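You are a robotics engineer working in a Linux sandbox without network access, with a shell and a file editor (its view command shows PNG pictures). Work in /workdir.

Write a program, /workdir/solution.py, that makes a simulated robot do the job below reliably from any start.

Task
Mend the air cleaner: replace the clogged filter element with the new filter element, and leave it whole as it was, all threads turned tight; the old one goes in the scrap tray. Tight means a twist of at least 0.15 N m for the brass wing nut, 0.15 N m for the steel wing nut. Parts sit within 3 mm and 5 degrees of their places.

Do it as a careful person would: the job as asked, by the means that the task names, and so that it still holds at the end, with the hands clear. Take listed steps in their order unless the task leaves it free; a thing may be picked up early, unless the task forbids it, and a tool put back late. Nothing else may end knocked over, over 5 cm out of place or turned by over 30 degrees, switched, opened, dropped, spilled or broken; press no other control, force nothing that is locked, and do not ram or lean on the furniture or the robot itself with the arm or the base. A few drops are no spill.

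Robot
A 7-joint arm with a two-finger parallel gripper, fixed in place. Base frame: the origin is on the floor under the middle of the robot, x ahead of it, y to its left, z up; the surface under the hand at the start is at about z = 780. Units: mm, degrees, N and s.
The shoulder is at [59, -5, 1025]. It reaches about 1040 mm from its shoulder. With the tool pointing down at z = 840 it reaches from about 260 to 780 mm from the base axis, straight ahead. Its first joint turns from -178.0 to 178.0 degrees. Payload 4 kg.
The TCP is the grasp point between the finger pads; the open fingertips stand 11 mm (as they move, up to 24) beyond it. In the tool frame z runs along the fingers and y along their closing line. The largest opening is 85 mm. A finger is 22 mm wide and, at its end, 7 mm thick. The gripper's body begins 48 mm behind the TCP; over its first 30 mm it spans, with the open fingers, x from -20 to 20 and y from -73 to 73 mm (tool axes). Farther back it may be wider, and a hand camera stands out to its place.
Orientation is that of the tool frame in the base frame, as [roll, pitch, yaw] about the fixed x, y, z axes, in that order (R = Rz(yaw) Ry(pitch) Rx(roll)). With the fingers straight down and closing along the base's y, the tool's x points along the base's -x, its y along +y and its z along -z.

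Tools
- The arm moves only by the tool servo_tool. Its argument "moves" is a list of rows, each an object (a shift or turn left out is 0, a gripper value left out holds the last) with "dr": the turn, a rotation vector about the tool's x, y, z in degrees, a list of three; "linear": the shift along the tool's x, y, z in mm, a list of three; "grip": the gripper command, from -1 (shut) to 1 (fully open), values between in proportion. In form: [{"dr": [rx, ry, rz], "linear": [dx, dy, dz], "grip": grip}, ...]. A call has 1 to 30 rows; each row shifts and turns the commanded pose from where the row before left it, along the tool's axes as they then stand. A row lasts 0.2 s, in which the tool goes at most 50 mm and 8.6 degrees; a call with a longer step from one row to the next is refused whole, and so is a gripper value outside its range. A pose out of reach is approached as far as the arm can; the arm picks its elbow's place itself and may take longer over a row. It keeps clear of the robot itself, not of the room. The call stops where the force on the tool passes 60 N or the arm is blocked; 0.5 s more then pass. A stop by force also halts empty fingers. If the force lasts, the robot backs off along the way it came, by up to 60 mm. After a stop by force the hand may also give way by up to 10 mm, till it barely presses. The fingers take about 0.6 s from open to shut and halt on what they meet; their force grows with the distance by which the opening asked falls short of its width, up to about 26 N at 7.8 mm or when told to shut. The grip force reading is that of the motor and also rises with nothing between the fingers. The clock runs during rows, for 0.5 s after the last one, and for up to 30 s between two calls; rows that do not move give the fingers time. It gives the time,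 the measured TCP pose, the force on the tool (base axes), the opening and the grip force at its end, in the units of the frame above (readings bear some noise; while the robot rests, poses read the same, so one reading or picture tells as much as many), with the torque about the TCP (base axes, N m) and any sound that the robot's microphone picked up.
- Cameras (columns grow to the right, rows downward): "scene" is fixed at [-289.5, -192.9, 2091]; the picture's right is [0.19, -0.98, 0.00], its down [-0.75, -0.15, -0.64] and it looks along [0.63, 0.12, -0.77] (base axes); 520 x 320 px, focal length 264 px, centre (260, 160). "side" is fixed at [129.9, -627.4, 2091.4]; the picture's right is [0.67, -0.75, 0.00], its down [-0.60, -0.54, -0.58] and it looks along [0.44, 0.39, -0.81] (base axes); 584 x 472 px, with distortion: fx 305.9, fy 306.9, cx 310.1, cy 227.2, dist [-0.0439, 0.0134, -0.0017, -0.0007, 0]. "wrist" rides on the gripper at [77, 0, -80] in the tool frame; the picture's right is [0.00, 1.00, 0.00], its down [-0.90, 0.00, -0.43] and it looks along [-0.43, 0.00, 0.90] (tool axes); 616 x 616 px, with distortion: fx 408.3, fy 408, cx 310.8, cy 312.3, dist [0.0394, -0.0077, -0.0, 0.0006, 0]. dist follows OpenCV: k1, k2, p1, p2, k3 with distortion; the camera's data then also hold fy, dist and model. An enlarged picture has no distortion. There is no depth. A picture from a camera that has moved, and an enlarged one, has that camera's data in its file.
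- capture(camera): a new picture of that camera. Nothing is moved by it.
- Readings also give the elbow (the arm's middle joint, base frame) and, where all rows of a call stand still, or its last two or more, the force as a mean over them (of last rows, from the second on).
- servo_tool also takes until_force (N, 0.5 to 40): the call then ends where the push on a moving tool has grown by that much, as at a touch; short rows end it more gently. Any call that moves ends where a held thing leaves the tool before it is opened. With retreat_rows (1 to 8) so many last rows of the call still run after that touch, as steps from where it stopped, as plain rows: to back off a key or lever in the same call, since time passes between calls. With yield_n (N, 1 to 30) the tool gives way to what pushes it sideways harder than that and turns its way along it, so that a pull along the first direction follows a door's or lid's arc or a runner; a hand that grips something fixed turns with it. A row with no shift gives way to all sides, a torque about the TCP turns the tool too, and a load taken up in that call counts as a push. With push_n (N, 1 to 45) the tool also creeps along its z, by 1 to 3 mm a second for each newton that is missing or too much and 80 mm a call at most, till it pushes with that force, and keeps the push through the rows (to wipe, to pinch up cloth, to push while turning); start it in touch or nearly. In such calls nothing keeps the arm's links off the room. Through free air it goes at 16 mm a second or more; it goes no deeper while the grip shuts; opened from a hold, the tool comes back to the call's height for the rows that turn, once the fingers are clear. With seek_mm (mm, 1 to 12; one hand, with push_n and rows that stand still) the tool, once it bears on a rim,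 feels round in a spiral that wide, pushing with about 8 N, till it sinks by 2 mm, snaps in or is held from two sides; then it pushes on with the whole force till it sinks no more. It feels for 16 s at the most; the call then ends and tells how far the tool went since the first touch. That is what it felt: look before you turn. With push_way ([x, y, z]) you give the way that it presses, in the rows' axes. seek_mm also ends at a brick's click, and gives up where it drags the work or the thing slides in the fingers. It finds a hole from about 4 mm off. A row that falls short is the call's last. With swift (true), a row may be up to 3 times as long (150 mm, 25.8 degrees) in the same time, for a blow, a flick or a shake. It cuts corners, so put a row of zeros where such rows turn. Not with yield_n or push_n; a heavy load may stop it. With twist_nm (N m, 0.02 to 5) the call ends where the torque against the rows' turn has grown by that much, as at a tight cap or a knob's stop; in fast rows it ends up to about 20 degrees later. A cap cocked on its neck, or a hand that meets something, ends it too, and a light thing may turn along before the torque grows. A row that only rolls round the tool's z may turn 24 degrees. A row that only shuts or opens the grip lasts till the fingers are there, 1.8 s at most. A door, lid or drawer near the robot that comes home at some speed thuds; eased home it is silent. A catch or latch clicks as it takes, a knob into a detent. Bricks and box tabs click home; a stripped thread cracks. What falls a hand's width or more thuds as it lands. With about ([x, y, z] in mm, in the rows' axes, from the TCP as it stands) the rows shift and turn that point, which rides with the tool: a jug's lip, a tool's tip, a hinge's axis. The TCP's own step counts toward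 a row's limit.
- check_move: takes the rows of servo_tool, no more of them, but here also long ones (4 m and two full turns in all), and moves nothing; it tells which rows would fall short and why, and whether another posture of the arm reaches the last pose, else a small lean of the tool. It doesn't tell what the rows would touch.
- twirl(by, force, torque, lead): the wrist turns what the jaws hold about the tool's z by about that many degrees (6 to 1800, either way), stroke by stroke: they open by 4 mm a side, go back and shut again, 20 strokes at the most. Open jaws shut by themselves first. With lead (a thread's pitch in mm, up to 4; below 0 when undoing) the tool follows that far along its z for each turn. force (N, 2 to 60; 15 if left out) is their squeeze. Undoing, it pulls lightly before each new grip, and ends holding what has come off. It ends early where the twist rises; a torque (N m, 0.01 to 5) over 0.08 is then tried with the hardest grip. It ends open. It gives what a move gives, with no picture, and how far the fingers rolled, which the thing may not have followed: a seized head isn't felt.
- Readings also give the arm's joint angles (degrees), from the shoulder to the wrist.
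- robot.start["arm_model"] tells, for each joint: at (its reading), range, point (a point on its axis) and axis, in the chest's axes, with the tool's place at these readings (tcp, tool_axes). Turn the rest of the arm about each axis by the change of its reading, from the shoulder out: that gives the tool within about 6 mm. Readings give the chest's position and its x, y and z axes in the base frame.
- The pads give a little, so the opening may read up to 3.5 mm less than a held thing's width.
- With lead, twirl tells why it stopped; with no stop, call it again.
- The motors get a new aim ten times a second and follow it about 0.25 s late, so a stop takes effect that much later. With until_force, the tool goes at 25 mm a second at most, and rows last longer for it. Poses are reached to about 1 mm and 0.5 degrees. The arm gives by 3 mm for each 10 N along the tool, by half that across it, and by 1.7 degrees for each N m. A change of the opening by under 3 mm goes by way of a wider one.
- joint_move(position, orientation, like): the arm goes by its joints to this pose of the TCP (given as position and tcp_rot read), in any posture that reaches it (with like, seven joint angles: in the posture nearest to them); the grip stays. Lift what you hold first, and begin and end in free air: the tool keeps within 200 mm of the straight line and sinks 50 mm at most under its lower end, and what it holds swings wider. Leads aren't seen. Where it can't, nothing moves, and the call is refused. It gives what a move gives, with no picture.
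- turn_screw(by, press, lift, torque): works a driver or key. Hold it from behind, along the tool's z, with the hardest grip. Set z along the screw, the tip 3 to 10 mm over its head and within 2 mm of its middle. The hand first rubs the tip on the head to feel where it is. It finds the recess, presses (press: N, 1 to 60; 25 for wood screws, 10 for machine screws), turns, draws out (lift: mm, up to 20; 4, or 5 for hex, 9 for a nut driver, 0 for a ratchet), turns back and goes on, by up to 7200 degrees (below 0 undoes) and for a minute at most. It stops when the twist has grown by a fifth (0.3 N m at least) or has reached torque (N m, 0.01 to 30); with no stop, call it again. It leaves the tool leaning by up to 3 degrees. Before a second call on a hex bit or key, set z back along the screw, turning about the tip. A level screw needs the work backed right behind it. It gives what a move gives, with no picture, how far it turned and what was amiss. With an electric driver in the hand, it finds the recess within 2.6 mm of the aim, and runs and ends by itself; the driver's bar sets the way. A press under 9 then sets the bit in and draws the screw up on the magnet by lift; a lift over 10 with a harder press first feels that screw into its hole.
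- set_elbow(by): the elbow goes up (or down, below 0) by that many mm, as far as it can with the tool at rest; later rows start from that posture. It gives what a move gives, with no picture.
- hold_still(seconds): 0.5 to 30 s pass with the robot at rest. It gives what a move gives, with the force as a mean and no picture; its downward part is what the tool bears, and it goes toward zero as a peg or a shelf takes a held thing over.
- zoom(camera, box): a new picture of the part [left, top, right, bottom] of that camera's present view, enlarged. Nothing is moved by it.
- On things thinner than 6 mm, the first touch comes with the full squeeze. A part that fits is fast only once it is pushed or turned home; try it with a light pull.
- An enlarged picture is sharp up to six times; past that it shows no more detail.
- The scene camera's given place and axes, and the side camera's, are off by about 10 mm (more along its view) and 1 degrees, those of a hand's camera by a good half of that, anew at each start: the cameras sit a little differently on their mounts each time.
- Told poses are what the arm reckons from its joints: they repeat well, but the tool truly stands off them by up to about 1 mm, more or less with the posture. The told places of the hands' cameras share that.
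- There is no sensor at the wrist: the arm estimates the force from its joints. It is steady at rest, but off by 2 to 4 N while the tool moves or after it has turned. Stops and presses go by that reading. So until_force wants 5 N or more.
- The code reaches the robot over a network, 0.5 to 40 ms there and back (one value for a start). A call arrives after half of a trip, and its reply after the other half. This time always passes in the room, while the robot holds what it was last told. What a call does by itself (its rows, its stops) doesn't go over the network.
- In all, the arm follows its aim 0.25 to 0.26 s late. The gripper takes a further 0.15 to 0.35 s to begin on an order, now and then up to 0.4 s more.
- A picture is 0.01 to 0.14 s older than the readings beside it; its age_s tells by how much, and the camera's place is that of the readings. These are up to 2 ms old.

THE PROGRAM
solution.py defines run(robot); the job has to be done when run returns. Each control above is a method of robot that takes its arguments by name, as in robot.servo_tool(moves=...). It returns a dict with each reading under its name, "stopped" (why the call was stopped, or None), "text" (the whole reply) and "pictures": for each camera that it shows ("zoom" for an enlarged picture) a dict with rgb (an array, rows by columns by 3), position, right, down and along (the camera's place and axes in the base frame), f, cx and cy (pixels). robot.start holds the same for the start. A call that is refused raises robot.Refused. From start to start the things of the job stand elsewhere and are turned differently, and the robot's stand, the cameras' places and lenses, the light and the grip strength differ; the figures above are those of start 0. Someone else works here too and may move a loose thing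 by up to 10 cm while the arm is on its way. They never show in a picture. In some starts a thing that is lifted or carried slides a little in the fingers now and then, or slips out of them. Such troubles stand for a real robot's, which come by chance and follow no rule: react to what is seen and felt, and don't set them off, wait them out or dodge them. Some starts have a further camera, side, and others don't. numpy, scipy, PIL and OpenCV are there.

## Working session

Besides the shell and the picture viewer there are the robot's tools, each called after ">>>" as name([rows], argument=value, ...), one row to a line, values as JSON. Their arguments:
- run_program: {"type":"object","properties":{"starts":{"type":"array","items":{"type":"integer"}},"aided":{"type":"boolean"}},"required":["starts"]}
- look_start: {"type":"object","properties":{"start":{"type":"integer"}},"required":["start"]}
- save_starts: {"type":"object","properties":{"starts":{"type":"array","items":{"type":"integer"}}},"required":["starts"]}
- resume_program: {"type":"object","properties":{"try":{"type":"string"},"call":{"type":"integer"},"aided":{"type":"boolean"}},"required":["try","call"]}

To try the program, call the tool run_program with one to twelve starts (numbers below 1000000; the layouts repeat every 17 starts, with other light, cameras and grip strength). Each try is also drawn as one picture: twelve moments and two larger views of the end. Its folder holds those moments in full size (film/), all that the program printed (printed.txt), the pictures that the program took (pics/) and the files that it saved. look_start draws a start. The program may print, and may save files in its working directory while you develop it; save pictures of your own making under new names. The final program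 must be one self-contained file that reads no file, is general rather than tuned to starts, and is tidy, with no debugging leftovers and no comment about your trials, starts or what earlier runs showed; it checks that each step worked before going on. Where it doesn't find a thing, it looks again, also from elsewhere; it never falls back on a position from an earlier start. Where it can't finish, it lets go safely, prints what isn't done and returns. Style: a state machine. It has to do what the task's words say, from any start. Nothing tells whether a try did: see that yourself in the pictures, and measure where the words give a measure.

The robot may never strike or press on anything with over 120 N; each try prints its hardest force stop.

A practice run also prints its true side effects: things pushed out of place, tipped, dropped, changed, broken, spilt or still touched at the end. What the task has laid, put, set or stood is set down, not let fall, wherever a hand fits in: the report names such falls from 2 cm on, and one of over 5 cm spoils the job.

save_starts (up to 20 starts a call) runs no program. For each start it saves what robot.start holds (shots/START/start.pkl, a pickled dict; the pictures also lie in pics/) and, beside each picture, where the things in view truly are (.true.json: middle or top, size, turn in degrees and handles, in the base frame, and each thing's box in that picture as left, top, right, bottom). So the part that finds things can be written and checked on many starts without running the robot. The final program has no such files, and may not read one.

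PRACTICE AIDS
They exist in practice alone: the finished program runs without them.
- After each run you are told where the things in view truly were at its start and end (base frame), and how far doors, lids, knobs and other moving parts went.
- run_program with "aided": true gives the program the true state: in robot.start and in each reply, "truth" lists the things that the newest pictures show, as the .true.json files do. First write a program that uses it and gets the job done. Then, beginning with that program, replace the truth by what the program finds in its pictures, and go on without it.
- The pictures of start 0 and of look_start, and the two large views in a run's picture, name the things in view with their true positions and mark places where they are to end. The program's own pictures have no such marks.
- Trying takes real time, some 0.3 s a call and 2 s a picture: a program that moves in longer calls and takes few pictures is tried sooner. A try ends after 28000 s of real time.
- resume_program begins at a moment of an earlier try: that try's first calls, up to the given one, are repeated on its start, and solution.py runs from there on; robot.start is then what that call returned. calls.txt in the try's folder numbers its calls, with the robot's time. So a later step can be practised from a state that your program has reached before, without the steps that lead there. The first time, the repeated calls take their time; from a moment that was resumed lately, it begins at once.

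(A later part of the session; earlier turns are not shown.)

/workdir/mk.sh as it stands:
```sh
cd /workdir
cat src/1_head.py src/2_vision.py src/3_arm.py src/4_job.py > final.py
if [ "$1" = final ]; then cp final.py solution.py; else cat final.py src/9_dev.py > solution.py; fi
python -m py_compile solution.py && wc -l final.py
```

```bash
cd /workdir && sed -n 1,380p src/4_job.py
```

```text
# ---------------------------------------------------------------- the job

class Place(Enum):
    STUD = auto()
    BENCH = auto()
    TRAY = auto()
    HAND = auto()
    ASTRAY = auto()     # upright, but on something else
    UNKNOWN = auto()


class State(Enum):
    FIND_CLEANER = auto()
    CALIBRATE = auto()
    MAP_BENCH = auto()
    NEXT_STEP = auto()
    TAKE_OFF = auto()
    SET_DOWN = auto()
    FETCH = auto()
    FIT = auto()
    START_THREAD = auto()
    SCREW_DOWN = auto()
    TAKE_STOCK = auto()
    LOCATE = auto()
    INSPECT = auto()
    FINISH = auto()
    GIVE_UP = auto()
    DONE = auto()


STEPS = ((STEEL_NUT, Place.BENCH), (COVER, Place.BENCH), (BRASS_NUT, Place.BENCH), (PLATE, Place.BENCH),
         (SLEEVE, Place.BENCH), (OLD_ELEMENT, Place.TRAY), (NEW_ELEMENT, Place.STUD), (SLEEVE, Place.STUD),
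         (PLATE, Place.STUD), (BRASS_NUT, Place.STUD), (COVER, Place.STUD), (STEEL_NUT, Place.STUD))
LEANS = (0, 8, 16, 24, 32, 40)
SURVEY_LEAN = 25        # the hand's camera looks straight down at this lean
PAD_MIDDLE = 14         # the pads bear on a part about this far beyond the TCP
STROKE_GAP = 50         # the fingers pass round a nut's wings at this opening
TRAY_SCORE = 0.55       # a square outline that scores this much is the tray
ENOUGH_TWIST = 0.25     # well over the 0.15 N m that is asked for
MOST_SETBACKS = 7       # for any one part


def pad_pose(part, foot, heading, lean=0.0):
    """The hand's pose when it grips a part that stands at foot."""
    pads = foot + (part.hold - PAD_MIDDLE + 11 * np.sin(np.radians(lean))) * UP
    return Pose(pads - PAD_MIDDLE * attitude(heading, lean)[:, 2], heading, lean)


def open_gap(part):
    return min(part.width + 18, 85)


class Job:
    def __init__(self, robot):
        self.robot = robot
        self.arm = Arm(robot)
        self.steps = list(STEPS)
        self.bench_z = BENCH_GUESS
        self.bench = None
        self.stud = None            # where the stud's axis meets the bench
        self.tray = None
        self.place = {part: Place.STUD for part, _ in STEPS}
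        self.place[NEW_ELEMENT] = Place.UNKNOWN
        self.foot = {}              # last seen places of the parts
        self.held = None            # top face of the held part, in the tool frame
        self.first_look = None      # that face as the loose fit saw it when it was gripped
        self.undone = {STEEL_NUT: 0.0, BRASS_NUT: 0.0}  # degrees by which a nut is off its seat
        self.tight = set()
        self.inspected = False
        self.setbacks = Counter()

    @property
    def part(self):
        return self.steps[0][0]

    @property
    def goal(self):
        return self.steps[0][1]

    def run(self):
        state = State.FIND_CLEANER
        while state is not State.DONE:
            try:
                state = getattr(self, state.name.lower())()
            except (Setback, self.robot.Refused) as setback:
                print(f"Setback with the {self.part.name}: {setback}.")
                self.setbacks[self.part] += 1
                if self.setbacks[self.part] > MOST_SETBACKS:
                    state = State.GIVE_UP
                else:
                    state = State.TAKE_STOCK if self.bench else State.FIND_CLEANER
            except Stuck as reason:
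                print(f"Stuck: {reason}.")
                state = State.GIVE_UP

    # ---- getting about

    def travel_height(self):
        """The hand's height at which it passes over the cleaner with what it holds."""
        hanging = max(self.arm.position[2] - self.held_face().foot[2], 24) if self.held else 24
        return self.bench_z + CARRY_HEIGHT + hanging

    def travel(self, goal, gap=None):
        """Rises clear of the things on the bench and goes across to above the goal."""
        arm, z = self.arm, self.travel_height()
        if arm.position[2] < z - 3:
            arm.go(arm.within_reach(arm.aim.at(z)), step=25)
        arm.go(arm.within_reach(goal.at(max(z, goal.position[2]))), gap=gap)

    def withdraw(self):
        """Draws the hand up gently from wherever it is; tells whether nothing held it back."""
        arm, z = self.arm, self.travel_height()
        return arm.position[2] > z - 3 or arm.move(arm.within_reach(arm.aim.at(z)), step=5, until_force=15)

    def overhead_pose(self, point, lean=0.0):
        """A low pose that puts the hand's camera straight above a point."""
        heading = self.arm.bearing(point)
        return Pose(point - attitude(heading, lean) @ self.arm.camera_place, heading, lean).at(self.bench_z)

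    def survey_pose(self, point):
        """A high pose from which the hand's camera looks straight down at a point."""
        arm = self.arm
        pose = self.overhead_pose(point, SURVEY_LEAN).at(self.bench_z + 320)
        outward = unit(pose.heading)
        return arm.within_reach(pose.shifted(max(300 - (pose.position - arm.shoulder) @ outward, 0) * outward))

    def surveys(self, point):
        """Wide views of a point and then of its surroundings."""
        out, side = unit(self.arm.bearing(point)), unit(self.arm.bearing(point) + 90)
        for forward, sideways in ((0, 0), (0, 220), (-140, 110), (-140, -110), (0, -220), (130, -110), (130, 110)):
            self.travel(self.survey_pose(point + forward * out + sideways * side))
            yield self.arm.look()

    def known_things(self, without=None):
        """Rows of x, y, radius and height for the things of the job."""
        things = [(*self.stud[:2], *size) for size in HOUSING] + [(*self.tray[:2], TRAY_SIDE / 2, TRAY_FLOOR)]
        things += [(*(self.tray + 0.6 * TRAY_SIDE * unit(angle))[:2], 12, TRAY_HEIGHT) for angle in range(0, 360, 15)]
        for part, place in self.place.items():
            if part is not without and place is Place.STUD:
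                things.append((*self.stud[:2], part.radius, part.seat + part.height))
            elif part is not without and place in (Place.BENCH, Place.TRAY):
                things.append((*self.foot[part][:2], part.radius, part.height))
        return np.array(things)

    def seat(self, part):
        return self.stud + part.seat * UP

    def stud_foot(self, part):
        """Where a part's foot is on the stud: on its seat, or as far up as a nut is undone."""
        return self.seat(part) + np.clip(self.undone.get(part, 0) / 360 * part.pitch, 0, part.thread) * UP

    def stud_leans(self, part):
        """The leans at which the arm can lift a part off the stud; a nut must turn upright."""
        clear, heading = self.stud + (STUD.face + 6) * UP, self.arm.bearing(self.stud)
        leans = [lean for lean in (LEANS[:1] if part.pitch else LEANS)
                 if self.arm.excess(pad_pose(part, clear, heading, lean)) < 0]
        if not leans:
            raise Stuck("the air cleaner is out of reach")
        return leans

    def best_grip(self, part, foot, leans, wings=None):
        """The merit, the room and the pose of the best way to bring the hand to a part at foot."""
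        arm, known, bearing = self.arm, self.known_things(part), self.arm.bearing(foot)
        known = known[self.bench_z + known[:, 3] > foot[2] + 8]
        best = (-np.inf, -np.inf, None)
        for heading in bearing + np.arange(-150, 151, 15) if wings is None else (wings, wings + 180):
            for lean in leans:
                pose, turn = pad_pose(part, foot, heading, lean), abs(wrap(heading - bearing))
                stretch = max(arm.excess(pose.raised(CARRY_HEIGHT)), 0)
                cost = 0.06 * turn + 0.6 * lean + 0.3 * stretch
                if turn < 160 and 25 - cost > best[0] and arm.excess(pose.raised(50)) < 0:
                    room = self.bench.hand_room(pose, open_gap(part), known)
                    if min(room, 25) - cost > best[0]:
                        best = (min(room, 25) - cost, room, pose)
        return best

    def parking_place(self, part, lean):
        """A bare place near the cleaner with room for the hand, and the heading to use there."""
        places = self.bench.bare_places(part.radius + 12)
        out = np.linalg.norm(places[:, :2] - self.arm.shoulder[:2], axis=1)
        keep = (out > 300) & (out < 690)
        for x, y, radius, _ in self.known_things(part):
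            keep &= np.linalg.norm(places[:, :2] - (x, y), axis=1) > radius + part.radius + 15
        places, out = places[keep], out[keep]
        cost = 0.04 * np.linalg.norm(places[:, :2] - self.stud[:2], axis=1) + 0.05 * np.maximum(out - 560, 0)
        # The hand will have to come to the tray and to the new element while this part is parked.
        wanted = part.radius + (105 if part.height > NEW_ELEMENT.hold else 70)
        for later in (self.tray, self.foot[NEW_ELEMENT]):
            cost += 0.6 * np.maximum(wanted - np.linalg.norm(places[:, :2] - later[:2], axis=1), 0)
        best = (-np.inf, None, None)
        for index in np.argsort(cost):
            if 25 - cost[index] < best[0]:
                break
            merit, room, pose = self.best_grip(part, places[index], [lean])
            if room > 0 and merit - cost[index] > best[0]:
                best = (merit - cost[index], places[index], pose.heading)
        if best[1] is None:
            raise Stuck(f"there is no room on the bench for the {part.name}")
        return at_height(best[1], self.bench_z), best[2]

    def free_place(self, part):
        """A parking place that is still bare when the camera looks down on it, and the heading for it."""
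        for _ in range(5):
            foot, heading = self.parking_place(part, self.upright_lean())
            self.travel(self.overhead_pose(foot))
            if self.bench.still_bare(self.arm.look(), foot, self.known_things(part)):
                return foot, heading
        raise Stuck(f"no place on the bench stays free for the {part.name}")

    # ---- looking

    def sight(self, part, foot, half, rises=(0,)):
        view = self.arm.look(foot + part.face * UP, half + part.radius + 6)
        return find_part(view, part, foot, half, rises)

    def pinpoint(self, part, foot):
        """Measures the place and the height of an upright part near foot from two sides, or gives None."""
        origins, centres = [], []
        for aside, half, rises in ((0, 30, range(-30, 31, 10)), (50, 14, range(-15, 16, 5))):
            pose = self.overhead_pose(foot)
            self.travel(pose.shifted(aside * pose.axes[:, 1]))
            view = self.arm.look(foot + part.face * UP, half + part.radius + 6)
            seen = find_part(view, part, foot, half, rises)
            if seen is None:
                return None
            foot = seen.foot
            origins.append(view.origin)
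            centres.append(seen.centre)
        seen = find_part(view, part, crossing(origins, centres) - part.face * UP, 2)
        return seen if seen and seen.support > 0.45 and seen.foot[2] > self.bench_z - 5 else None

    def search(self, part, near):
        """Looks for an upright part at any height, first round near and then further afield."""
        skip = [foot + other.face * UP for other, foot in self.foot.items()
                if self.place[other] in (Place.BENCH, Place.TRAY)]
        for view in self.surveys(at_height(near, self.bench_z)):
            for _ in range(2):
                lead = find_part(view, part, at_height(view.origin, self.bench_z), 340, range(0, 161, 20), skip)
                if lead is None:
                    break
                seen = self.pinpoint(part, lead.foot)
                if seen:
                    return seen
                skip.append(lead.centre)
        return None

    def locate_tray(self):
        self.travel(self.overhead_pose(self.tray))
        tray, score = spot_tray(self.arm.look(), self.tray, 40, self.stud)
        views = self.surveys(self.tray)
        while score < TRAY_SCORE:
            view = next(views, None)
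            if view is None:
                raise Stuck("the scrap tray was not found")
            tray, score = spot_tray(view, at_height(view.origin, self.bench_z), 300, self.stud)
        self.tray = tray

    def locate_stud(self):
        """Measures where the stud stands, with the camera straight above it."""
        base = COVER if self.place[COVER] is Place.STUD else DISH
        views = self.surveys(self.stud)
        while True:
            self.travel(self.overhead_pose(self.stud))
            seen = self.sight(base, self.seat(base), 10)
            if seen and apart(seen.centre, self.stud) < 8:
                tip = self.sight(STUD, at_height(seen.centre, self.bench_z), 5)
                self.stud = at_height((tip or seen).centre, self.bench_z)
                return
            view = next(views, None)
            if view is None:
                raise Stuck("the stud was not found")
            seen = find_part(view, base, self.seat(base), 150)
            if seen:
                self.stud = at_height(seen.centre, self.bench_z)

    def place_at(self, part, foot):
        """What an upright part with its foot there stands on."""
        height = foot[2] - self.bench_z
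        if apart(foot, self.stud) < 4 and abs(height - part.seat - part.thread / 2) < part.thread / 2 + 3:
            return Place.STUD
        if height < TRAY_FLOOR + 4 and apart(foot, self.tray) < (TRAY_SIDE + part.width) / 2 - 2:
            return Place.TRAY
        return Place.BENCH if height < 4 else Place.ASTRAY

    # ---- holding

    def in_hand(self, seen):
        axes = self.arm.axes
        return Sighting(seen.part, (seen.centre - self.arm.position) @ axes, seen.normal @ axes, seen.support)

    def held_face(self):
        """The top face of the held part as it stands now, in the base frame."""
        axes = self.arm.axes
        return Sighting(self.held.part, self.arm.position + axes @ self.held.centre, axes @ self.held.normal, 1.0)

    def carrying(self):
        return self.place[self.part] is Place.HAND and self.arm.gap > 2

    def gripping(self, part):
        return -4.5 < self.arm.gap - part.width < 3

    def shut_on(self, part):
        self.arm.set_gap(0)
        if not self.gripping(part):
            raise Setback(f"the fingers shut to {self.arm.gap:.0f} mm")

    def note_grip(self, part, foot):
        """Notes how a gripped part, which stands upright at foot, sits in the fingers."""
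        view = self.arm.look(foot + part.face * UP, part.radius + 12)
        seen = find_part(view, part, foot, 4)
        if seen is None:
            raise Setback("it is not seen between the fingers")
        self.held = self.in_hand(seen)
        self.first_look = self.in_hand(fit_face(view, part, seen.centre, loose=True))

    def check_held(self):
        """Looks at the held part and follows it if it has slid; tells whether it is held as it should be."""
        arm, part = self.arm, self.held.part
        if not self.carrying():
            raise Setback("it has left the hand")
        view = arm.look(self.held_face().centre, part.radius + 12)
        expected = self.held_face()
        seen = fit_face(view, part, expected.centre, expected.normal)
        if seen.support > 0.8 * self.held.support and np.linalg.norm(seen.centre - expected.centre) < 0.4:
            return True
        tries = [(*spot_face(view, part, expected.centre - drop * UP, 12, normal), normal)
                 for drop in (-6, -3, 0, 3, 6, 10)
                 for normal in (turned(tilt * arm.axes[:, 1]) @ expected.normal for tilt in (-24, -12, 0, 12, 24))]
        centre, _, normal = max(tries, key=lambda found: found[1])
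        seen = self.in_hand(fit_face(view, part, centre, normal, loose=True))
        if seen.support < 0.35:
            return False
        normal = self.held.normal + (seen.normal - self.first_look.normal) * [1, 0, 1]
        self.held = Sighting(part, self.held.centre + seen.centre - self.first_look.centre,
                             normal / np.linalg.norm(normal), self.held.support)
        self.first_look = seen
        return self.gripping(part)

    def upright_lean(self):
        """The lean of the hand at which the held part stands upright; a slight one is left out."""
        lean = float(np.degrees(np.arctan2(self.held.normal[0], -self.held.normal[2])))
        return 0.0 if abs(lean) < (3 if self.held.part.pitch else 0.7) else lean

    def holding_pose(self, foot, heading):
        """The pose of the hand that stands the held part at foot."""
        lean = self.upright_lean()
        return Pose(foot + self.held.part.face * UP - attitude(heading, lean) @ self.held.centre, heading, lean)

    def feel_to(self, foot, **options):
        """Moves the held part up or down to the height of foot at most; tells whether it met something."""
        return self.arm.feel(self.arm.position[2] + foot[2] - self.held_face().foot[2], **options)

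    def let_go(self, place, foot):
        """Opens the fingers, draws them up and makes sure that the part stands at foot."""
        part, self.held = self.part, None
        self.place[part], self.foot[part] = place, foot
        self.arm.set_gap(open_gap(part))
        self.arm.go(self.arm.aim.raised(45), step=15)
        seen = self.sight(part, foot, 12)
        if seen is None or apart(seen.foot, foot) > (3.5 if place is Place.STUD else 15):
            raise Setback("it does not stand where it was put")
        self.foot[part] = seen.foot

    def close_in(self, part, foot, heading, lean):
        """Hovers over a part, looks at it closely, lowers the open fingers round it and grips it."""
        arm = self.arm
        hover = pad_pose(part, foot, heading, lean).raised(42)
        self.travel(hover, gap=min(part.width + 24, 85))
        if arm.position[2] > hover.position[2] + 3:
            arm.go(hover, step=5, until_force=12)
        seen = self.sight(part, foot, 10)
        if seen is None:
            raise Setback("it is not where it was")
        if part.pitch:
            heading += wrap(seen.wings - heading, 180)
        pose = pad_pose(part, seen.foot, heading, lean)
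        arm.go(pose.raised(27), gap=open_gap(part))
        arm.go(pose, step=5, until_force=10)
        arm.settle(pose)
        self.shut_on(part)
```

```bash
cd /workdir && sed -n '381,$p' src/4_job.py
```

```text
        self.note_grip(part, seen.foot)

    def grip_on_stud(self, part):
        heading = self.arm.bearing(self.stud)
        if part.pitch:
            self.travel(self.overhead_pose(self.stud))
            seen = self.sight(part, self.stud_foot(part), 10)
            if seen is None:
                raise Setback("it is not seen on the stud")
            self.stud = at_height(seen.centre, self.bench_z)
            heading += wrap(seen.wings - heading + 45, 180) - 45
        self.close_in(part, self.stud_foot(part), heading, self.stud_leans(part)[0])

    def lift(self):
        """Draws the held part gently up from what it stands on, and clear of the stud if it is on it."""
        arm, part, foot = self.arm, self.held.part, self.held_face().foot
        self.place[part] = Place.HAND
        self.tight.discard(part)
        on_stud = apart(foot, self.stud) < 4
        clear = self.stud + (STUD.face + 6) * UP if on_stud else foot + 25 * UP
        for _ in range(4):
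            if on_stud:
                arm.settle(self.holding_pose(at_height(self.stud, self.held_face().foot[2]), arm.aim.heading))
            caught = self.feel_to(clear, force=14, step=5)
            if not self.carrying():
                raise Setback("it has left the hand")
            if not caught:
                return
            arm.move(arm.aim.raised(-2))
        raise Setback("it does not come up")

    # ---- the nuts

    def turn_nut(self, part, angle, press=0.0, **options):
        """Turns the gripped nut anticlockwise by angle, following its thread; tells whether it got there."""
        arm = self.arm
        start, undone = arm.aim.heading, self.undone[part]
        self.undone[part] += angle
        goal = self.holding_pose(self.stud_foot(part) - press * UP, start + angle)
        whole = arm.move(goal, pivot=self.held.centre, **options)
        done = angle if whole else angle / 2 + wrap(arm.aim.heading - start - angle / 2)
        self.undone[part] = undone + done
        return whole

    def regrip(self, part, heading):
        """Opens, turns the hand round the nut and grips it again."""
        self.arm.go(pad_pose(part, self.stud_foot(part), heading), gap=STROKE_GAP)
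        self.shut_on(part)
        self.held = self.in_hand(Sighting(part, self.stud_foot(part) + part.face * UP, UP, 1.0))

    def comes_free(self):
        """Pulls lightly at the gripped nut and tells whether it follows."""
        arm = self.arm
        before = arm.position[2]
        arm.move(arm.aim.at(before + 4), step=2)
        return arm.position[2] - before > 1.0

    def unscrew(self, part):
        """Turns a gripped nut anticlockwise by half turns until it comes off its thread."""
        arm, bearing = self.arm, self.arm.bearing(self.stud)
        if self.undone[part] > 0.75 * part.thread_angle and self.comes_free():
            return
        for _ in range(int(part.thread_angle / 180) + 12):
            whole = self.turn_nut(part, (bearing + 90 - arm.aim.heading) % 360, twist_nm=0.8)
            if (not whole or self.undone[part] > 0.75 * part.thread_angle) and self.comes_free():
                self.note_grip(part, self.held_face().foot)
                return
            if not self.gripping(part):
                raise Setback("the fingers have lost it")
            self.regrip(part, arm.aim.heading - (180 if wrap(arm.aim.heading - bearing) > 45 else 0))
        raise Setback("it does not come off its thread")

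    def is_tight(self):
        """Lets go of the nut and tells whether it had been bearing enough twist."""
        held = self.arm.twist()
        self.arm.set_gap(STROKE_GAP)
        return held - self.arm.twist() > ENOUGH_TWIST

    # ---- states

    def find_cleaner(self):
        """Finds the red cover in the first pictures, or else by looking round, and then its nut."""
        arm = self.arm
        arm.mount = np.zeros(6)
        z = self.bench_z + COVER.seat + 0.6 * COVER.height
        pictures = self.robot.start["pictures"]
        leads = [place for name in ("wrist", "side", "scene") if name in pictures
                 for place in find_red(View(pictures[name]), z) if 250 < apart(place, arm.shoulder) < 850]
        leads += [arm.shoulder + 550 * unit(bearing) for bearing in (0, -35, -70, -105, 35, 70, 105)]
        if arm.position[2] < self.bench_z + 300:
            arm.go(arm.within_reach(arm.aim.at(self.bench_z + 300)), gap=85)
        for lead in leads:
            arm.swing_to(self.survey_pose(lead))
            view = arm.look()
            for place in find_red(view, z)[:2]:
                if apart(place, arm.shoulder) > 850:
                    continue
                if apart(place, view.origin) > 60:
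                    arm.go(self.survey_pose(place))
                    view = arm.look()
                colour, _ = bare_bench(View(view.picture))
                arm.white = colour / colour.mean()
                seen = self.sight(STEEL_NUT, at_height(place, self.bench_z + STEEL_NUT.seat), 40, range(-24, 25, 8))
                if seen:
                    self.stud = at_height(seen.centre, self.bench_z)
                    return State.CALIBRATE
        raise Stuck("the air cleaner was not found")

    def calibrate(self):
        """Finds how the hand's camera really sits, from views of the steel nut and a touch on the cover."""
        arm, nut = self.arm, STEEL_NUT
        bearing = arm.bearing(self.stud)
        centre = self.seat(nut) + nut.face * UP
        observations = []

        def observe(turn, back, aside, height):
            heading = bearing + turn
            position = centre + height * UP - back * unit(heading) + aside * unit(heading + 90)
            arm.go(arm.within_reach(Pose(position, heading)))
            view = arm.look(centre, 38)
            seen = find_part(view, nut, centre - nut.face * UP, 22, range(-18, 19, 6))
            if seen:
                edges = ring_edges(view, seen.centre, UP, nut.rings[0], 1.2)
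                observations.append((view.picture, view.project(edges)))
            return seen

        views = ((0, 77, 0, 130), (0, 77, 60, 70), (0, 77, -60, 70), (80, 10, 0, 70), (-80, 10, 0, 70))
        sightings = [observe(*view) for view in views]
        if len(observations) < 4 or sightings[0] is None:
            raise Setback("it was seen too seldom")
        arm.mount, centre, misfit = fit_mount(observations, centre, keep_depth=True)
        if misfit > 0.6:
            raise Setback("the views of it disagree")
        above = Pose(centre + 45 * UP, bearing + wrap(sightings[0].wings - bearing + 45, 180) - 45)
        arm.go(above, gap=26)
        if not arm.feel(centre[2] - 10, force=7, step=2):
            raise Setback("the cover under it was not felt")
        self.bench_z = arm.position[2] - TIP_LENGTH - nut.seat
        centre = at_height(centre, self.bench_z + nut.seat + nut.face)
        arm.go(above.at(centre[2] + 42), gap=60)
        arm.mount, centre, _ = fit_mount(observations, centre, keep_depth=False)
        for view in ((-90, 0, 0, 42), (0, 0, 0, 42), (90, 0, 0, 42), (0, 77, 0, 42)):
            observe(*view)
        arm.mount, centre, misfit = fit_mount(observations, centre, keep_depth=False)
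        if misfit > 0.4:
            raise Setback("the views of it disagree")
        self.stud = at_height(centre, self.bench_z)
        return State.MAP_BENCH

    def map_bench(self):
        """Finds the tray, the new element and the bare parts of the bench."""
        bench, trays, elements = BenchMap(self.stud, unit(self.arm.bearing(self.stud))), [], []
        self.arm.set_gap(85)
        for count, view in enumerate(self.surveys(self.stud), 1):
            bench.add(view)
            below = at_height(view.origin, self.bench_z)
            trays.append(spot_tray(view, below, 300, self.stud))
            elements.append(find_part(view, NEW_ELEMENT, below, 380))
            tray, score = max(trays, key=lambda found: found[1])
            element = max(filter(None, elements), key=lambda seen: seen.support, default=None)
            if count >= 5 and score > TRAY_SCORE and element:
                self.tray, self.foot[NEW_ELEMENT], self.place[NEW_ELEMENT] = tray, element.foot, Place.BENCH
                bench.finish(self.known_things())
                self.bench = bench
                return State.NEXT_STEP
        raise Stuck("the scrap tray was not found" if element else "the new filter element was not found")

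    def next_step(self):
        """Drops the steps that are done and picks the state for the next one."""
        while self.steps and self.place[self.part] is self.goal and (
                self.goal is not Place.STUD or not self.part.pitch or self.part in self.tight):
            self.steps.pop(0)
        if not self.steps:
            return State.FINISH if self.inspected else State.INSPECT
        place, to_stud = self.place[self.part], self.goal is Place.STUD
        if place is Place.HAND:
            return State.FIT if to_stud else State.SET_DOWN
        if place is Place.STUD:
            return State.SCREW_DOWN if to_stud else State.TAKE_OFF
        return State.LOCATE if place is Place.UNKNOWN else State.FETCH

    def take_off(self):
        """Grips the topmost part on the stud, unscrews it if it is a nut, and lifts it off."""
        part = self.part
        self.grip_on_stud(part)
        if part.pitch:
            self.unscrew(part)
        self.lift()
        return State.NEXT_STEP

    def set_down(self):
        """Sets the held part down in the tray or on a bare place of the bench."""
        arm, part = self.arm, self.part
        if self.goal is Place.TRAY:
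            self.locate_tray()
            foot = self.tray + TRAY_FLOOR * UP
            pose = self.best_grip(part, foot, [self.upright_lean()])[2]
            if pose is None:
                raise Stuck("the scrap tray is out of reach")
            heading = pose.heading
        else:
            foot, heading = self.free_place(part)
        self.travel(self.holding_pose(foot, heading))
        arm.go(self.holding_pose(foot + 60 * UP, heading), step=5, until_force=12)
        self.check_held()
        touched = not arm.move(self.holding_pose(foot + 12 * UP, heading), step=5, until_force=10)
        touched = touched or self.feel_to(foot - 10 * UP, force=6, step=2)
        if not self.carrying():
            raise Setback("it has left the hand")
        if not touched or self.held_face().foot[2] > foot[2] + 20:
            raise Setback("it did not come to stand where it should")
        self.let_go(self.goal, foot)
        return State.NEXT_STEP

    def fetch(self):
        """Picks up a part that stands apart from the cleaner."""
        part = self.part
        self.travel(self.overhead_pose(self.foot[part]))
        seen = self.sight(part, self.foot[part], 30)
        if seen is None:
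            raise Setback("it is not where it was")
        self.foot[part] = seen.foot
        pose = self.best_grip(part, seen.foot, self.stud_leans(part), seen.wings if part.pitch else None)[2]
        if pose is None:
            raise Stuck(f"the {part.name} is out of reach")
        self.close_in(part, seen.foot, pose.heading, pose.lean)
        self.lift()
        return State.NEXT_STEP

    def fit(self):
        """Lowers the held part over the stud on to its seat, or a nut on to its thread."""
        arm, part = self.arm, self.part
        self.locate_stud()
        heading = arm.bearing(self.stud) + (90 if part.pitch else 0)
        self.travel(self.holding_pose(self.stud, heading))
        if not self.check_held():
            raise Setback("it sits badly in the fingers")
        pose = self.holding_pose(self.stud + (STUD.face + 4) * UP, heading)
        arm.go(pose, step=5, until_force=10)
        arm.settle(pose)
        rest = self.seat(part) + part.thread * UP
        for seeks_left in (2, 1, 0):
            met = self.feel_to(rest - 8 * UP, force=9)
            high = self.held_face().foot[2] - rest[2]
            if not self.carrying():
                raise Setback("it has left the hand")
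            if high < 2.5 or not seeks_left:
                break
            arm.seek()
        if not met or high > 4:
            raise Setback(f"it stops {high:.1f} mm over its seat")
        if part.pitch:
            self.place[part], self.undone[part] = Place.STUD, part.thread_angle
            return State.START_THREAD
        self.let_go(Place.STUD, rest)
        return State.NEXT_STEP

    def start_thread(self):
        """Presses the gripped nut on to its thread and turns it until it has caught."""
        arm, part, bearing = self.arm, self.part, self.arm.bearing(self.stud)
        for _ in range(6):
            self.undone[part] = part.thread_angle
            self.turn_nut(part, 0, press=3)
            self.turn_nut(part, -((arm.aim.heading - bearing + 90) % 360), press=3, twist_nm=0.8)
            caught = not self.comes_free()
            self.turn_nut(part, 0)
            if caught:
                return State.SCREW_DOWN
            self.regrip(part, arm.aim.heading + (180 if wrap(arm.aim.heading - bearing) < -45 else 0))
        raise Setback("it does not catch its thread")

    def screw_down(self):
        """Runs the nut down its thread by half turns, and near its seat in small steps, until it is tight."""
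        arm, part, bearing = self.arm, self.part, self.arm.bearing(self.stud)
        if not self.held:
            self.grip_on_stud(part)
            if self.comes_free():
                return State.START_THREAD
            self.turn_nut(part, 0)
        while self.undone[part] > -part.thread_angle:
            left = wrap(arm.aim.heading - bearing) + 90
            if left < 3:
                self.regrip(part, arm.aim.heading + 180)
                continue
            whole = self.turn_nut(part, -left if self.undone[part] > 540 else -min(left, 22.5), twist_nm=0.5)
            if not whole or arm.gap > part.width + 0.7:
                if self.is_tight():
                    break
                self.shut_on(part)
        else:
            raise Setback("it does not get tight")
        if self.undone[part] > 900:
            self.steps.insert(0, (part, Place.BENCH))
            raise Setback("it is tight well above its seat")
        self.undone[part] = 0.0
        self.tight.add(part)
        self.let_go(Place.STUD, self.seat(part))
        return State.NEXT_STEP

    def take_stock(self):
        """Gets the hand clear after a setback. A part that it does not hold is looked for anew."""
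        arm, part = self.arm, self.part
        if self.carrying() and self.withdraw() and self.carrying():
            if self.goal is Place.STUD and self.setbacks[part] % 2 == 0:
                self.steps.insert(0, (part, Place.BENCH))
            return State.NEXT_STEP
        if self.place[part] is Place.HAND:
            self.foot[part] = at_height(arm.position, self.bench_z)
        elif self.place[part] is Place.STUD:
            self.foot[part] = self.stud_foot(part)
        self.place[part], self.held = Place.UNKNOWN, None
        arm.set_gap(max(arm.gap, open_gap(part)))
        if not self.withdraw():
            raise Setback("the hand is held back")
        return State.NEXT_STEP

    def locate(self):
        """Finds a part that has fallen or has been moved, and tells what it stands on."""
        part = self.part
        self.arm.set_gap(85)
        seen = self.pinpoint(part, self.foot[part]) or self.search(part, self.foot[part])
        if seen is None:
            raise Stuck(f"the {part.name} was not found")
        if seen.foot[2] > self.bench_z + part.seat - 5:
            self.locate_stud()
        elif self.goal is Place.TRAY:
            self.locate_tray()
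        place = self.place[part] = self.place_at(part, seen.foot)
        floors = {Place.BENCH: self.bench_z, Place.TRAY: self.bench_z + TRAY_FLOOR}
        self.foot[part] = at_height(seen.foot, floors.get(place, seen.foot[2]))
        if place is Place.STUD and part.pitch:
            self.undone[part] = max(seen.foot[2] - self.seat(part)[2], 0) / part.pitch * 360
        return State.NEXT_STEP

    def inspect(self):
        """Has the two things that show the finished work looked at once more."""
        self.inspected = True
        self.steps = [(OLD_ELEMENT, Place.TRAY), (STEEL_NUT, Place.STUD)]
        self.place[OLD_ELEMENT] = self.place[STEEL_NUT] = Place.UNKNOWN
        return State.NEXT_STEP

    def finish(self):
        with suppress(Setback, self.robot.Refused):
            self.travel(self.survey_pose(self.stud))
        print("Done: the new element is in, both nuts are tight and the old element is in the scrap tray.")
        return State.DONE

    def give_up(self):
        """Sets down what is held, takes the hand clear and tells what is left undone."""
        arm = self.arm
        for part, goal in self.steps:
            print(f"Not done: the {part.name} to the {goal.name.lower()}.")
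        with suppress(Setback, Stuck, self.robot.Refused):
            if self.carrying() and self.withdraw():
                self.steps.insert(0, (self.part, Place.BENCH))
                self.set_down()
        with suppress(self.robot.Refused):
            if self.carrying():
                arm.feel(self.bench_z)
            self.held = None
            arm.set_gap(max(arm.gap, open_gap(self.part)))
            self.withdraw()
        return State.DONE


def run(robot):
    Job(robot).run()
```

```bash
cd /workdir && sh mk.sh
```

```text
1375 final.py
```

>>> run_program(starts=[18,25,21,26,30,31,32,33], aided=true)

```text
start 18: the program ran to its end; ended at 1015 s after 561 calls; force stops 0; side effects: none; picture: runs/021_start18/film.png
truly, at the start (base frame, mm): new filter element middle [367.0, -221.0, 807.0], turned 120.0 degrees; red cover middle [460.0, -318.0, 885.0], turned -135.0 degrees; steel wing nut middle [460.0, -318.0, 942.0], turned -135.0 degrees; air scrap top [318.0, -445.0, 784.0], turned -135.0 degrees; scrap tray middle [318.0, -445.0, 795.0], turned -135.0 degrees
truly, at the end (base frame, mm): red cover middle [460.0, -319.0, 885.0], turned -135.0 degrees; steel wing nut middle [460.0, -318.0, 942.0], turned -6.0 degrees; clogged filter element middle [312.0, -438.0, 811.0], turned -157.0 degrees; air scrap top [318.0, -445.0, 784.0], turned -135.0 degrees; air cleaner housing middle [460.0, -318.0, 861.0], turned -135.0 degrees; scrap tray middle [318.0, -445.0, 795.0], turned -135.0 degrees; clay plant pot middle [721.0, -438.0, 850.0], turned -135.0 degrees; clay plant pot middle [559.0, -601.0, 850.0], turned -135.0 degrees
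Stuck: the stud was not found.
Not done: the steel wing nut to the stud.
calls 561 pics 113 cpu 28

start 25: the program ran to its end; ended at 1042 s after 574 calls; force stops 0; side effects: none; picture: runs/021_start25/film.png
truly, at the start (base frame, mm): new filter element middle [613.0, -297.0, 807.0], turned 37.0 degrees; red cover middle [530.0, -460.0, 885.0], turned -135.0 degrees; steel wing nut middle [530.0, -460.0, 942.0], turned -135.0 degrees; air scrap top [389.0, -587.0, 784.0], turned -135.0 degrees; pot of mint middle [761.0, -92.0, 871.0], turned -129.0 degrees
truly, at the end (base frame, mm): new filter element middle [531.0, -459.0, 865.0], turned 31.0 degrees; red cover middle [530.0, -459.0, 885.0], turned -135.0 degrees; steel wing nut middle [530.0, -459.0, 942.0], turned 148.0 degrees; clogged filter element middle [381.0, -581.0, 811.0], turned -152.0 degrees; air scrap top [389.0, -587.0, 784.0], turned -135.0 degrees; air cleaner housing middle [530.0, -459.0, 861.0], turned -135.0 degrees; scrap tray middle [389.0, -587.0, 795.0], turned -135.0 degrees; clay plant pot middle [792.0, -580.0, 850.0], turned -135.0 degrees; clay plant pot middle [629.0, -742.0, 850.0], turned -135.0 degrees; pot of mint middle [761.0, -92.0, 871.0], turned -129.0 degrees
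Setback with the new filter element: a move was stopped in row 7: the held thing left the tool.
Stuck: the stud was not found.
Not done: the steel wing nut to the stud.
calls 574 pics 118 cpu 28

start 21: the program ran to its end; ended at 1114 s after 589 calls; force stops 0; side effects: none; picture: runs/021_start21/film.png
truly, at the start (base frame, mm): new filter element middle [561.0, -74.0, 807.0], turned -140.0 degrees; red cover middle [460.0, -389.0, 885.0], turned -135.0 degrees; steel wing nut middle [460.0, -389.0, 942.0], turned -135.0 degrees; air scrap top [318.0, -516.0, 784.0], turned -135.0 degrees; scrap tray middle [318.0, -516.0, 795.0], turned -135.0 degrees; air cleaner housing middle [460.0, -389.0, 861.0], turned -135.0 degrees
truly, at the end (base frame, mm): new filter element middle [460.0, -389.0, 865.0], turned 140.0 degrees; red cover middle [460.0, -390.0, 885.0], turned -140.0 degrees; steel wing nut middle [460.0, -389.0, 942.0], turned -10.0 degrees; clogged filter element middle [319.0, -515.0, 811.0], turned -162.0 degrees; air scrap top [318.0, -516.0, 784.0], turned -135.0 degrees; air cleaner housing middle [460.0, -389.0, 861.0], turned -135.0 degrees; scrap tray middle [318.0, -516.0, 795.0], turned -135.0 degrees; clay plant pot middle [721.0, -509.0, 850.0], turned -135.0 degrees; clay plant pot middle [559.0, -672.0, 850.0], turned -135.0 degrees; pot of mint middle [691.0, -22.0, 871.0], turned -129.0 degrees
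Setback with the brass wing nut: it is not where it was.
Setback with the red cover: it stops 5.4 mm over its seat.
Stuck: the stud was not found.
Not done: the steel wing nut to the stud.
calls 589 pics 121 cpu 31

start 26: the program ran to its end; ended at 1133 s after 668 calls; force stops 0; side effects: none; picture: runs/021_start26/film.png
truly, at the start (base frame, mm): new filter element middle [396.0, -181.0, 807.0], turned -17.0 degrees; red cover middle [495.0, -283.0, 885.0], turned -135.0 degrees; steel wing nut middle [495.0, -283.0, 942.0], turned -135.0 degrees; air scrap top [354.0, -410.0, 784.0], turned -135.0 degrees; air cleaner housing middle [495.0, -283.0, 861.0], turned -135.0 degrees; pot of mint middle [726.0, 85.0, 871.0], turned -129.0 degrees; scrap tray middle [354.0, -410.0, 795.0], turned -135.0 degrees
truly, at the end (base frame, mm): new filter element middle [496.0, -283.0, 865.0], turned -21.0 degrees; red cover middle [496.0, -284.0, 885.0], turned -137.0 degrees; steel wing nut middle [495.0, -283.0, 942.0], turned -17.0 degrees; clogged filter element middle [353.0, -406.0, 811.0], turned -156.0 degrees; air scrap top [354.0, -410.0, 784.0], turned -135.0 degrees; air cleaner housing middle [495.0, -283.0, 861.0], turned -135.0 degrees; scrap tray middle [354.0, -410.0, 795.0], turned -135.0 degrees; clay plant pot middle [594.0, -566.0, 850.0], turned -135.0 degrees; clay plant pot middle [757.0, -403.0, 850.0], turned -135.0 degrees
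Stuck: the stud was not found.
Not done: the steel wing nut to the stud.
calls 668 pics 112 cpu 29

start 30: the program ran to its end; ended at 1451 s after 944 calls; force stops 0; side effects: none; picture: runs/021_start30/film.png
truly, at the start (base frame, mm): new filter element middle [736.0, -269.0, 807.0], turned 28.0 degrees; red cover middle [601.0, -318.0, 885.0], turned -135.0 degrees; steel wing nut middle [601.0, -318.0, 942.0], turned -135.0 degrees; air scrap top [460.0, -445.0, 784.0], turned -135.0 degrees
truly, at the end (base frame, mm): new filter element middle [603.0, -316.0, 865.0], turned -17.0 degrees; red cover middle [603.0, -317.0, 885.0], turned -178.0 degrees; steel wing nut middle [603.0, -316.0, 942.0], turned 99.0 degrees; clogged filter element middle [463.0, -445.0, 811.0], turned -153.0 degrees; air scrap top [460.0, -445.0, 784.0], turned -135.0 degrees; air cleaner housing middle [603.0, -316.0, 861.0], turned -177.0 degrees; scrap tray middle [460.0, -445.0, 795.0], turned -135.0 degrees; clay plant pot middle [700.0, -601.0, 850.0], turned -135.0 degrees; clay plant pot middle [863.0, -438.0, 850.0], turned -135.0 degrees
Setback with the steel wing nut: a move was stopped in row 1: the held thing left the tool.
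Setback with the new filter element: it is not where it was.
Stuck: the stud was not found.
Not done: the steel wing nut to the stud.
calls 944 pics 123 cpu 43

start 31: the program ran to its end; ended at 1015 s after 548 calls; force stops 0; side effects: none; picture: runs/021_start31/film.png
truly, at the start (base frame, mm): new filter element middle [401.0, -283.0, 807.0], turned -154.0 degrees; red cover middle [460.0, -389.0, 885.0], turned -135.0 degrees; air scrap top [318.0, -516.0, 784.0], turned -135.0 degrees; pot of mint middle [691.0, -21.0, 871.0], turned -129.0 degrees; air cleaner housing middle [460.0, -389.0, 861.0], turned -135.0 degrees
truly, at the end (base frame, mm): new filter element middle [460.0, -389.0, 865.0], turned -159.0 degrees; red cover middle [460.0, -389.0, 885.0], turned -135.0 degrees; brass wing nut middle [460.0, -389.0, 912.0], turned 107.0 degrees; steel wing nut middle [460.0, -389.0, 942.0], turned -11.0 degrees; clogged filter element middle [310.0, -509.0, 811.0], turned -154.0 degrees; air scrap top [318.0, -516.0, 784.0], turned -135.0 degrees; air cleaner housing middle [460.0, -389.0, 861.0], turned -135.0 degrees; scrap tray middle [318.0, -516.0, 795.0], turned -135.0 degrees; clay plant pot middle [721.0, -509.0, 850.0], turned -135.0 degrees; clay plant pot middle [559.0, -672.0, 850.0], turned -135.0 degrees
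Done: the new element is in, both nuts are tight and the old element is in the scrap tray.
calls 548 pics 103 cpu 26

start 32: the program ran to its end; ended at 1003 s after 546 calls; force stops 0; side effects: none; picture: runs/021_start32/film.png
truly, at the start (base frame, mm): new filter element middle [611.0, -174.0, 807.0], turned -5.0 degrees; red cover middle [566.0, -353.0, 885.0], turned -135.0 degrees; steel wing nut middle [566.0, -353.0, 942.0], turned -135.0 degrees; air scrap top [424.0, -481.0, 784.0], turned -135.0 degrees
truly, at the end (base frame, mm): new filter element middle [566.0, -353.0, 865.0], turned -22.0 degrees; red cover middle [567.0, -354.0, 885.0], turned -136.0 degrees; steel wing nut middle [566.0, -353.0, 942.0], turned 177.0 degrees; clogged filter element middle [420.0, -475.0, 811.0], turned -154.0 degrees; air scrap top [424.0, -481.0, 784.0], turned -135.0 degrees; air cleaner housing middle [566.0, -353.0, 861.0], turned -135.0 degrees; scrap tray middle [424.0, -481.0, 795.0], turned -135.0 degrees; clay plant pot middle [827.0, -474.0, 850.0], turned -135.0 degrees; clay plant pot middle [665.0, -636.0, 850.0], turned -135.0 degrees
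Setback with the brass wing nut: it is not where it was.
Done: the new element is in, both nuts are tight and the old element is in the scrap tray.
calls 546 pics 106 cpu 30

start 33: the program ran to its end; ended at 1169 s after 707 calls; force stops 0; side effects: none; picture: runs/021_start33/film.png
truly, at the start (base frame, mm): new filter element middle [591.0, -300.0, 807.0], turned 31.0 degrees; red cover middle [460.0, -460.0, 885.0], turned -135.0 degrees; steel wing nut middle [460.0, -460.0, 942.0], turned -135.0 degrees; air scrap top [318.0, -587.0, 784.0], turned -135.0 degrees
truly, at the end (base frame, mm): new filter element middle [461.0, -459.0, 865.0], turned 1.0 degrees; red cover middle [461.0, -460.0, 885.0], turned -134.0 degrees; steel wing nut middle [461.0, -459.0, 942.0], turned 165.0 degrees; clogged filter element middle [312.0, -578.0, 811.0], turned -154.0 degrees; air scrap top [318.0, -587.0, 784.0], turned -135.0 degrees; air cleaner housing middle [461.0, -459.0, 861.0], turned -146.0 degrees; scrap tray middle [318.0, -587.0, 795.0], turned -135.0 degrees; clay plant pot middle [721.0, -580.0, 850.0], turned -135.0 degrees; clay plant pot middle [559.0, -742.0, 850.0], turned -135.0 degrees; pot of mint middle [691.0, -92.0, 871.0], turned -129.0 degrees
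Setback with the foam sleeve: it is not where it was.
Stuck: the stud was not found.
Not done: the steel wing nut to the stud.
calls 707 pics 122 cpu 34
```

```bash
cd /workdir && grep -n "^==\|^!!" runs/021_start18/log.txt | cut -c1-140 | tail -40; tail -60 runs/021_start18/log.txt | cut -c1-170
```

```text
1:== FIND_CLEANER 02:11:18 steel wing nut call 0 bench 780 stud None
11:== CALIBRATE 02:11:25 steel wing nut call 3 bench 780 stud [ 459.51 -314.86  780.  ]
45:== MAP_BENCH 02:11:52 steel wing nut call 24 bench 780.0 stud [ 460.14 -317.67  780.  ]
67:== TAKE_OFF 02:12:10 steel wing nut call 35 bench 780.0 stud [ 460.14 -317.67  780.  ]
151:== SET_DOWN 02:14:42 steel wing nut call 88 bench 780.0 stud [ 460.   -317.74  780.  ]
173:== TAKE_OFF 02:14:59 red cover call 99 bench 780.0 stud [ 460.   -317.74  780.  ]
189:== SET_DOWN 02:15:11 red cover call 108 bench 780.0 stud [ 460.   -317.74  780.  ]
214:== TAKE_OFF 02:15:27 brass wing nut call 119 bench 780.0 stud [ 460.   -317.74  780.  ]
298:== SET_DOWN 02:17:41 brass wing nut call 173 bench 780.0 stud [ 460.59 -317.66  780.  ]
320:== TAKE_OFF 02:17:57 retaining plate call 184 bench 780.0 stud [ 460.59 -317.66  780.  ]
334:== SET_DOWN 02:18:05 retaining plate call 193 bench 780.0 stud [ 460.59 -317.66  780.  ]
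356:== TAKE_OFF 02:18:20 foam sleeve call 204 bench 780.0 stud [ 460.59 -317.66  780.  ]
371:== SET_DOWN 02:18:30 foam sleeve call 213 bench 780.0 stud [ 460.59 -317.66  780.  ]
394:== TAKE_OFF 02:18:43 clogged filter element call 224 bench 780.0 stud [ 460.59 -317.66  780.  ]
408:== SET_DOWN 02:18:54 clogged filter element call 233 bench 780.0 stud [ 460.59 -317.66  780.  ]
429:== FETCH 02:19:11 new filter element call 244 bench 780.0 stud [ 460.59 -317.66  780.  ]
446:== FIT 02:19:21 new filter element call 255 bench 780.0 stud [ 460.59 -317.66  780.  ]
469:== FETCH 02:19:36 foam sleeve call 266 bench 780.0 stud [ 460.18 -317.48  780.  ]
486:== FIT 02:19:45 foam sleeve call 277 bench 780.0 stud [ 460.18 -317.48  780.  ]
508:== FETCH 02:20:01 retaining plate call 288 bench 780.0 stud [ 460.21 -317.59  780.  ]
526:== FIT 02:20:13 retaining plate call 299 bench 780.0 stud [ 460.21 -317.59  780.  ]
551:== FETCH 02:20:26 brass wing nut call 311 bench 780.0 stud [ 460.24 -317.71  780.  ]
569:== FIT 02:20:36 brass wing nut call 323 bench 780.0 stud [ 460.24 -317.71  780.  ]
586:== START_THREAD 02:20:47 brass wing nut call 331 bench 780.0 stud [ 460.49 -317.62  780.  ]
593:== SCREW_DOWN 02:20:56 brass wing nut call 335 bench 780.0 stud [ 460.49 -317.62  780.  ]
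705:== FETCH 02:24:37 red cover call 405 bench 780.0 stud [ 460.49 -317.62  780.  ]
722:== FIT 02:24:51 red cover call 416 bench 780.0 stud [ 460.49 -317.62  780.  ]
744:== FETCH 02:25:12 steel wing nut call 427 bench 780.0 stud [ 459.74 -317.43  780.  ]
762:== FIT 02:25:27 steel wing nut call 438 bench 780.0 stud [ 459.74 -317.43  780.  ]
781:== START_THREAD 02:25:40 steel wing nut call 447 bench 780.0 stud [ 460.73 -317.64  780.  ]
788:== SCREW_DOWN 02:25:53 steel wing nut call 451 bench 780.0 stud [ 460.73 -317.64  780.  ]
893:== INSPECT 02:28:51  call 516 bench 780.0 stud [ 460.73 -317.64  780.  ]
894:== LOCATE 02:28:51 clogged filter element call 516 bench 780.0 stud [ 460.73 -317.64  780.  ]
910:== LOCATE 02:29:00 steel wing nut call 525 bench 780.0 stud [ 460.73 -317.64  780.  ]
965:!! Stuck the stud was not found
966:== GIVE_UP 02:29:30 steel wing nut call 560 bench 780.0 stud [ 460.62 -318.7   780.  ]
#525 capture pic96 
    spot_tray (array([ 318.69, -447.88,  780.  ]), 0.8506869077682495)
== LOCATE 02:29:00 steel wing nut call 525 bench 780.0 stud [ 460.73 -317.64  780.  ]
#526 servo t979 n1 lin[0, 0, 0] dr[0, 0, 0] g[85]  p[295.1, -406.9, 1099.9] r[-179.8, -25.1, -60.7] F[-0.1, -0.9, -2.6] Mz0.04 gap84.7 J3,7 7,0  
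#527 servo t981 n6 lin[-67.6, -166.7, 99.1] dr[4.6, -25.0, -20.9]  p[401.7, -270.6, 984.4] r[-179.8, 0.1, -39.1] F[0.2, 0.3, 1.4] Mz-0.07 gap84.7 J3,7 -1,-1  
#528 zoom pic97 [64, 0, 547, 482]
    find_part steel wing nut foot[ 460.59 -317.79  932.  ] tilt0.0 sup0.69 w174
#529 servo t982 n2 lin[-1.4, 49.6, 0.3] dr[0.0, 0.0, -0.0]  p[368.5, -308.3, 983.5] r[-179.7, 0.2, -39.1] F[0.7, 1.0, 1.0] Mz-0.16 gap84.7 J3,7 0,6  
#530 zoom pic98 [0, 0, 351, 351]
    find_part steel wing nut foot[ 460.41 -317.64  932.  ] tilt0.0 sup0.52 w174
    find_part steel wing nut foot[ 460.42 -317.64  931.99] tilt0.0 sup0.52 w174
    pinpoint steel wing nut foot[ 460.42 -317.64  931.99] tilt0.0 sup0.52 w174
#531 servo t983 n2 lin[0.1, -50.3, -0.1] dr[0.0, 0.0, -0.0]  p[400.9, -269.2, 983.6] r[-179.9, 0.1, -39.1] F[-2.6, 1.6, 2.0] Mz0.01 gap84.7 J3,7 -1,-1  
#532 zoom pic99 [65, 0, 546, 480]
    find_part red cover NONE
#533 servo t985 n4 lin[59.3, -0.0, -107.0] dr[0.0, 25.0, 0.0]  p[432.7, -296.1, 1099.8] r[-179.8, -25.0, -39.1] F[1.0, 0.6, -2.5] Mz-0.12 gap84.7 J3,7 -1,-1  
#534 capture pic100 
    find_part red cover foot[ 460.62 -318.7   838.  ] tilt0.0 sup0.84 w0
#535 servo t986 n4 lin[-70.1, 0.6, 99.9] dr[-0.0, -25.0, 0.1]  p[400.7, -270.3, 984.1] r[-180.0, -0.2, -39.0] F[0.0, 0.1, 1.2] Mz-0.07 gap84.7 J3,7 -3,-1  
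#536 zoom pic101 [67, 0, 543, 475]
    find_part red cover NONE
#537 servo t988 n7 lin[96.7, -194.6, -96.0] dr[5.0, 25.0, -22.7]  p[564.5, -136.8, 1100.2] r[179.9, -24.8, -15.9] F[0.0, 0.5, -0.3] Mz-0.09 gap84.7 J3,7 -12,-4  
#538 capture pic102 
    find_part red cover NONE
#539 servo t990 n7 lin[-115.0, 189.0, 86.8] dr[-5.0, -25.0, 22.7]  p[399.4, -269.2, 983.3] r[-179.7, 0.0, -39.4] F[0.4, 1.0, 0.7] Mz-0.02 gap84.7 J3,7 -1,-1  
#540 zoom pic103 [61, 0, 548, 487]
    find_part red cover NONE
#541 servo t992 n6 lin[-62.1, -111.1, -127.4] dr[3.6, 25.0, -16.1]  p[387.3, -129.1, 1100.1] r[179.9, -25.0, -22.6] F[-0.9, 0.9, -0.4] Mz-0.11 gap84.7 J3,7 -10,3  
#542 capture pic104 
    find_part red cover NONE
#543 servo t995 n6 lin[47.7, 115.3, 130.1] dr[-3.6, -25.0, 16.1]  p[400.3, -268.3, 984.7] r[-179.8, 0.1, -39.1] F[0.6, 1.7, -0.6] Mz-0.13 gap84.7 J3,7 -2,-1  
#544 zoom pic105 [69, 0, 552, 482]
    find_part red cover NONE
#545 servo t998 n6 lin[-61.7, 109.9, -127.1] dr[-3.5, 25.0, 15.9]  p[262.0, -284.8, 1100.1] r[-179.9, -24.9, -55.6] F[1.1, -1.7, -0.6] Mz0.03 gap84.7 J3,7 5,-4  
#546 capture pic106 
    find_part red cover NONE
#547 servo t1000 n6 lin[49.0, -112.9, 130.6] dr[3.5, -25.0, -15.9]  p[400.2, -271.1, 984.3] r[180.0, -0.2, -39.3] F[-0.3, 0.5, 0.7] Mz-0.04 gap84.7 J3,7 -3,-2  
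#548 zoom pic107 [63, 0, 538, 474]
    find_part red cover NONE
#549 servo t1002 n7 lin[97.4, 192.8, -95.8] dr[-5.0, 25.0, 22.5]  p[304.2, -459.1, 1099.8] r[-179.9, -24.9, -62.4] F[-0.6, -1.1, -2.3] Mz-0.13 gap84.7 J3,7 8,2  
#550 capture pic108 
    find_part red cover NONE
#551 servo t1004 n7 lin[-112.8, -190.9, 87.0] dr[5.0, -25.0, -22.5]  p[403.4, -269.8, 983.9] r[179.9, 0.2, -39.1] F[-0.9, 0.6, 1.5] Mz-0.17 gap84.7 J3,7 -3,-2  
#552 zoom pic109 [75, 0, 549, 473]
    find_part red cover NONE
#553 servo t1007 n7 lin[193.7, 91.7, -80.0] dr[-2.1, 25.0, 9.3]  p[470.1, -458.2, 1100.6] r[180.0, -24.7, -48.9] F[-1.5, -1.0, -1.6] Mz0.06 gap84.7 J3,7 2,0  
#554 capture pic110 
    find_part red cover NONE
#555 servo t1010 n7 lin[-201.9, -86.0, 66.9] dr[2.1, -25.0, -9.3]  p[401.6, -270.5, 984.1] r[-180.0, 0.3, -39.2] F[-0.6, 0.8, 0.0] Mz-0.15 gap84.7 J3,7 -1,-1  
#556 zoom pic111 [67, 0, 545, 477]
    find_part red cover NONE
#557 servo t1012 n7 lin[194.7, -92.0, -79.7] dr[2.1, 25.0, -9.5]  p[600.9, -296.6, 1100.0] r[-179.9, -24.8, -29.5] F[-1.1, 0.7, -2.8] Mz-0.12 gap84.7 J3,7 -5,-3  
#558 capture pic112 
    find_part red cover NONE
#559 servo t1014 n7 lin[-203.3, 86.5, 66.5] dr[-2.1, -25.0, 9.5]  p[400.6, -268.7, 984.6] r[-179.9, -0.3, -39.3] F[0.4, 2.0, -0.1] Mz-0.14 gap84.7 J3,7 -1,-1  
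#560 zoom pic113 [70, 0, 547, 476]
    find_part red cover NONE
!! Stuck the stud was not found
== GIVE_UP 02:29:30 steel wing nut call 560 bench 780.0 stud [ 460.62 -318.7   780.  ]
#561 servo t1015 n1 lin[0, 0, 0] dr[0, 0, 0] g[85]  p[400.5, -268.4, 984.0] r[180.0, -0.1, -39.3] F[-0.7, 1.5, -0.4] Mz-0.06 gap84.7 J3,7 -1,-1  
```

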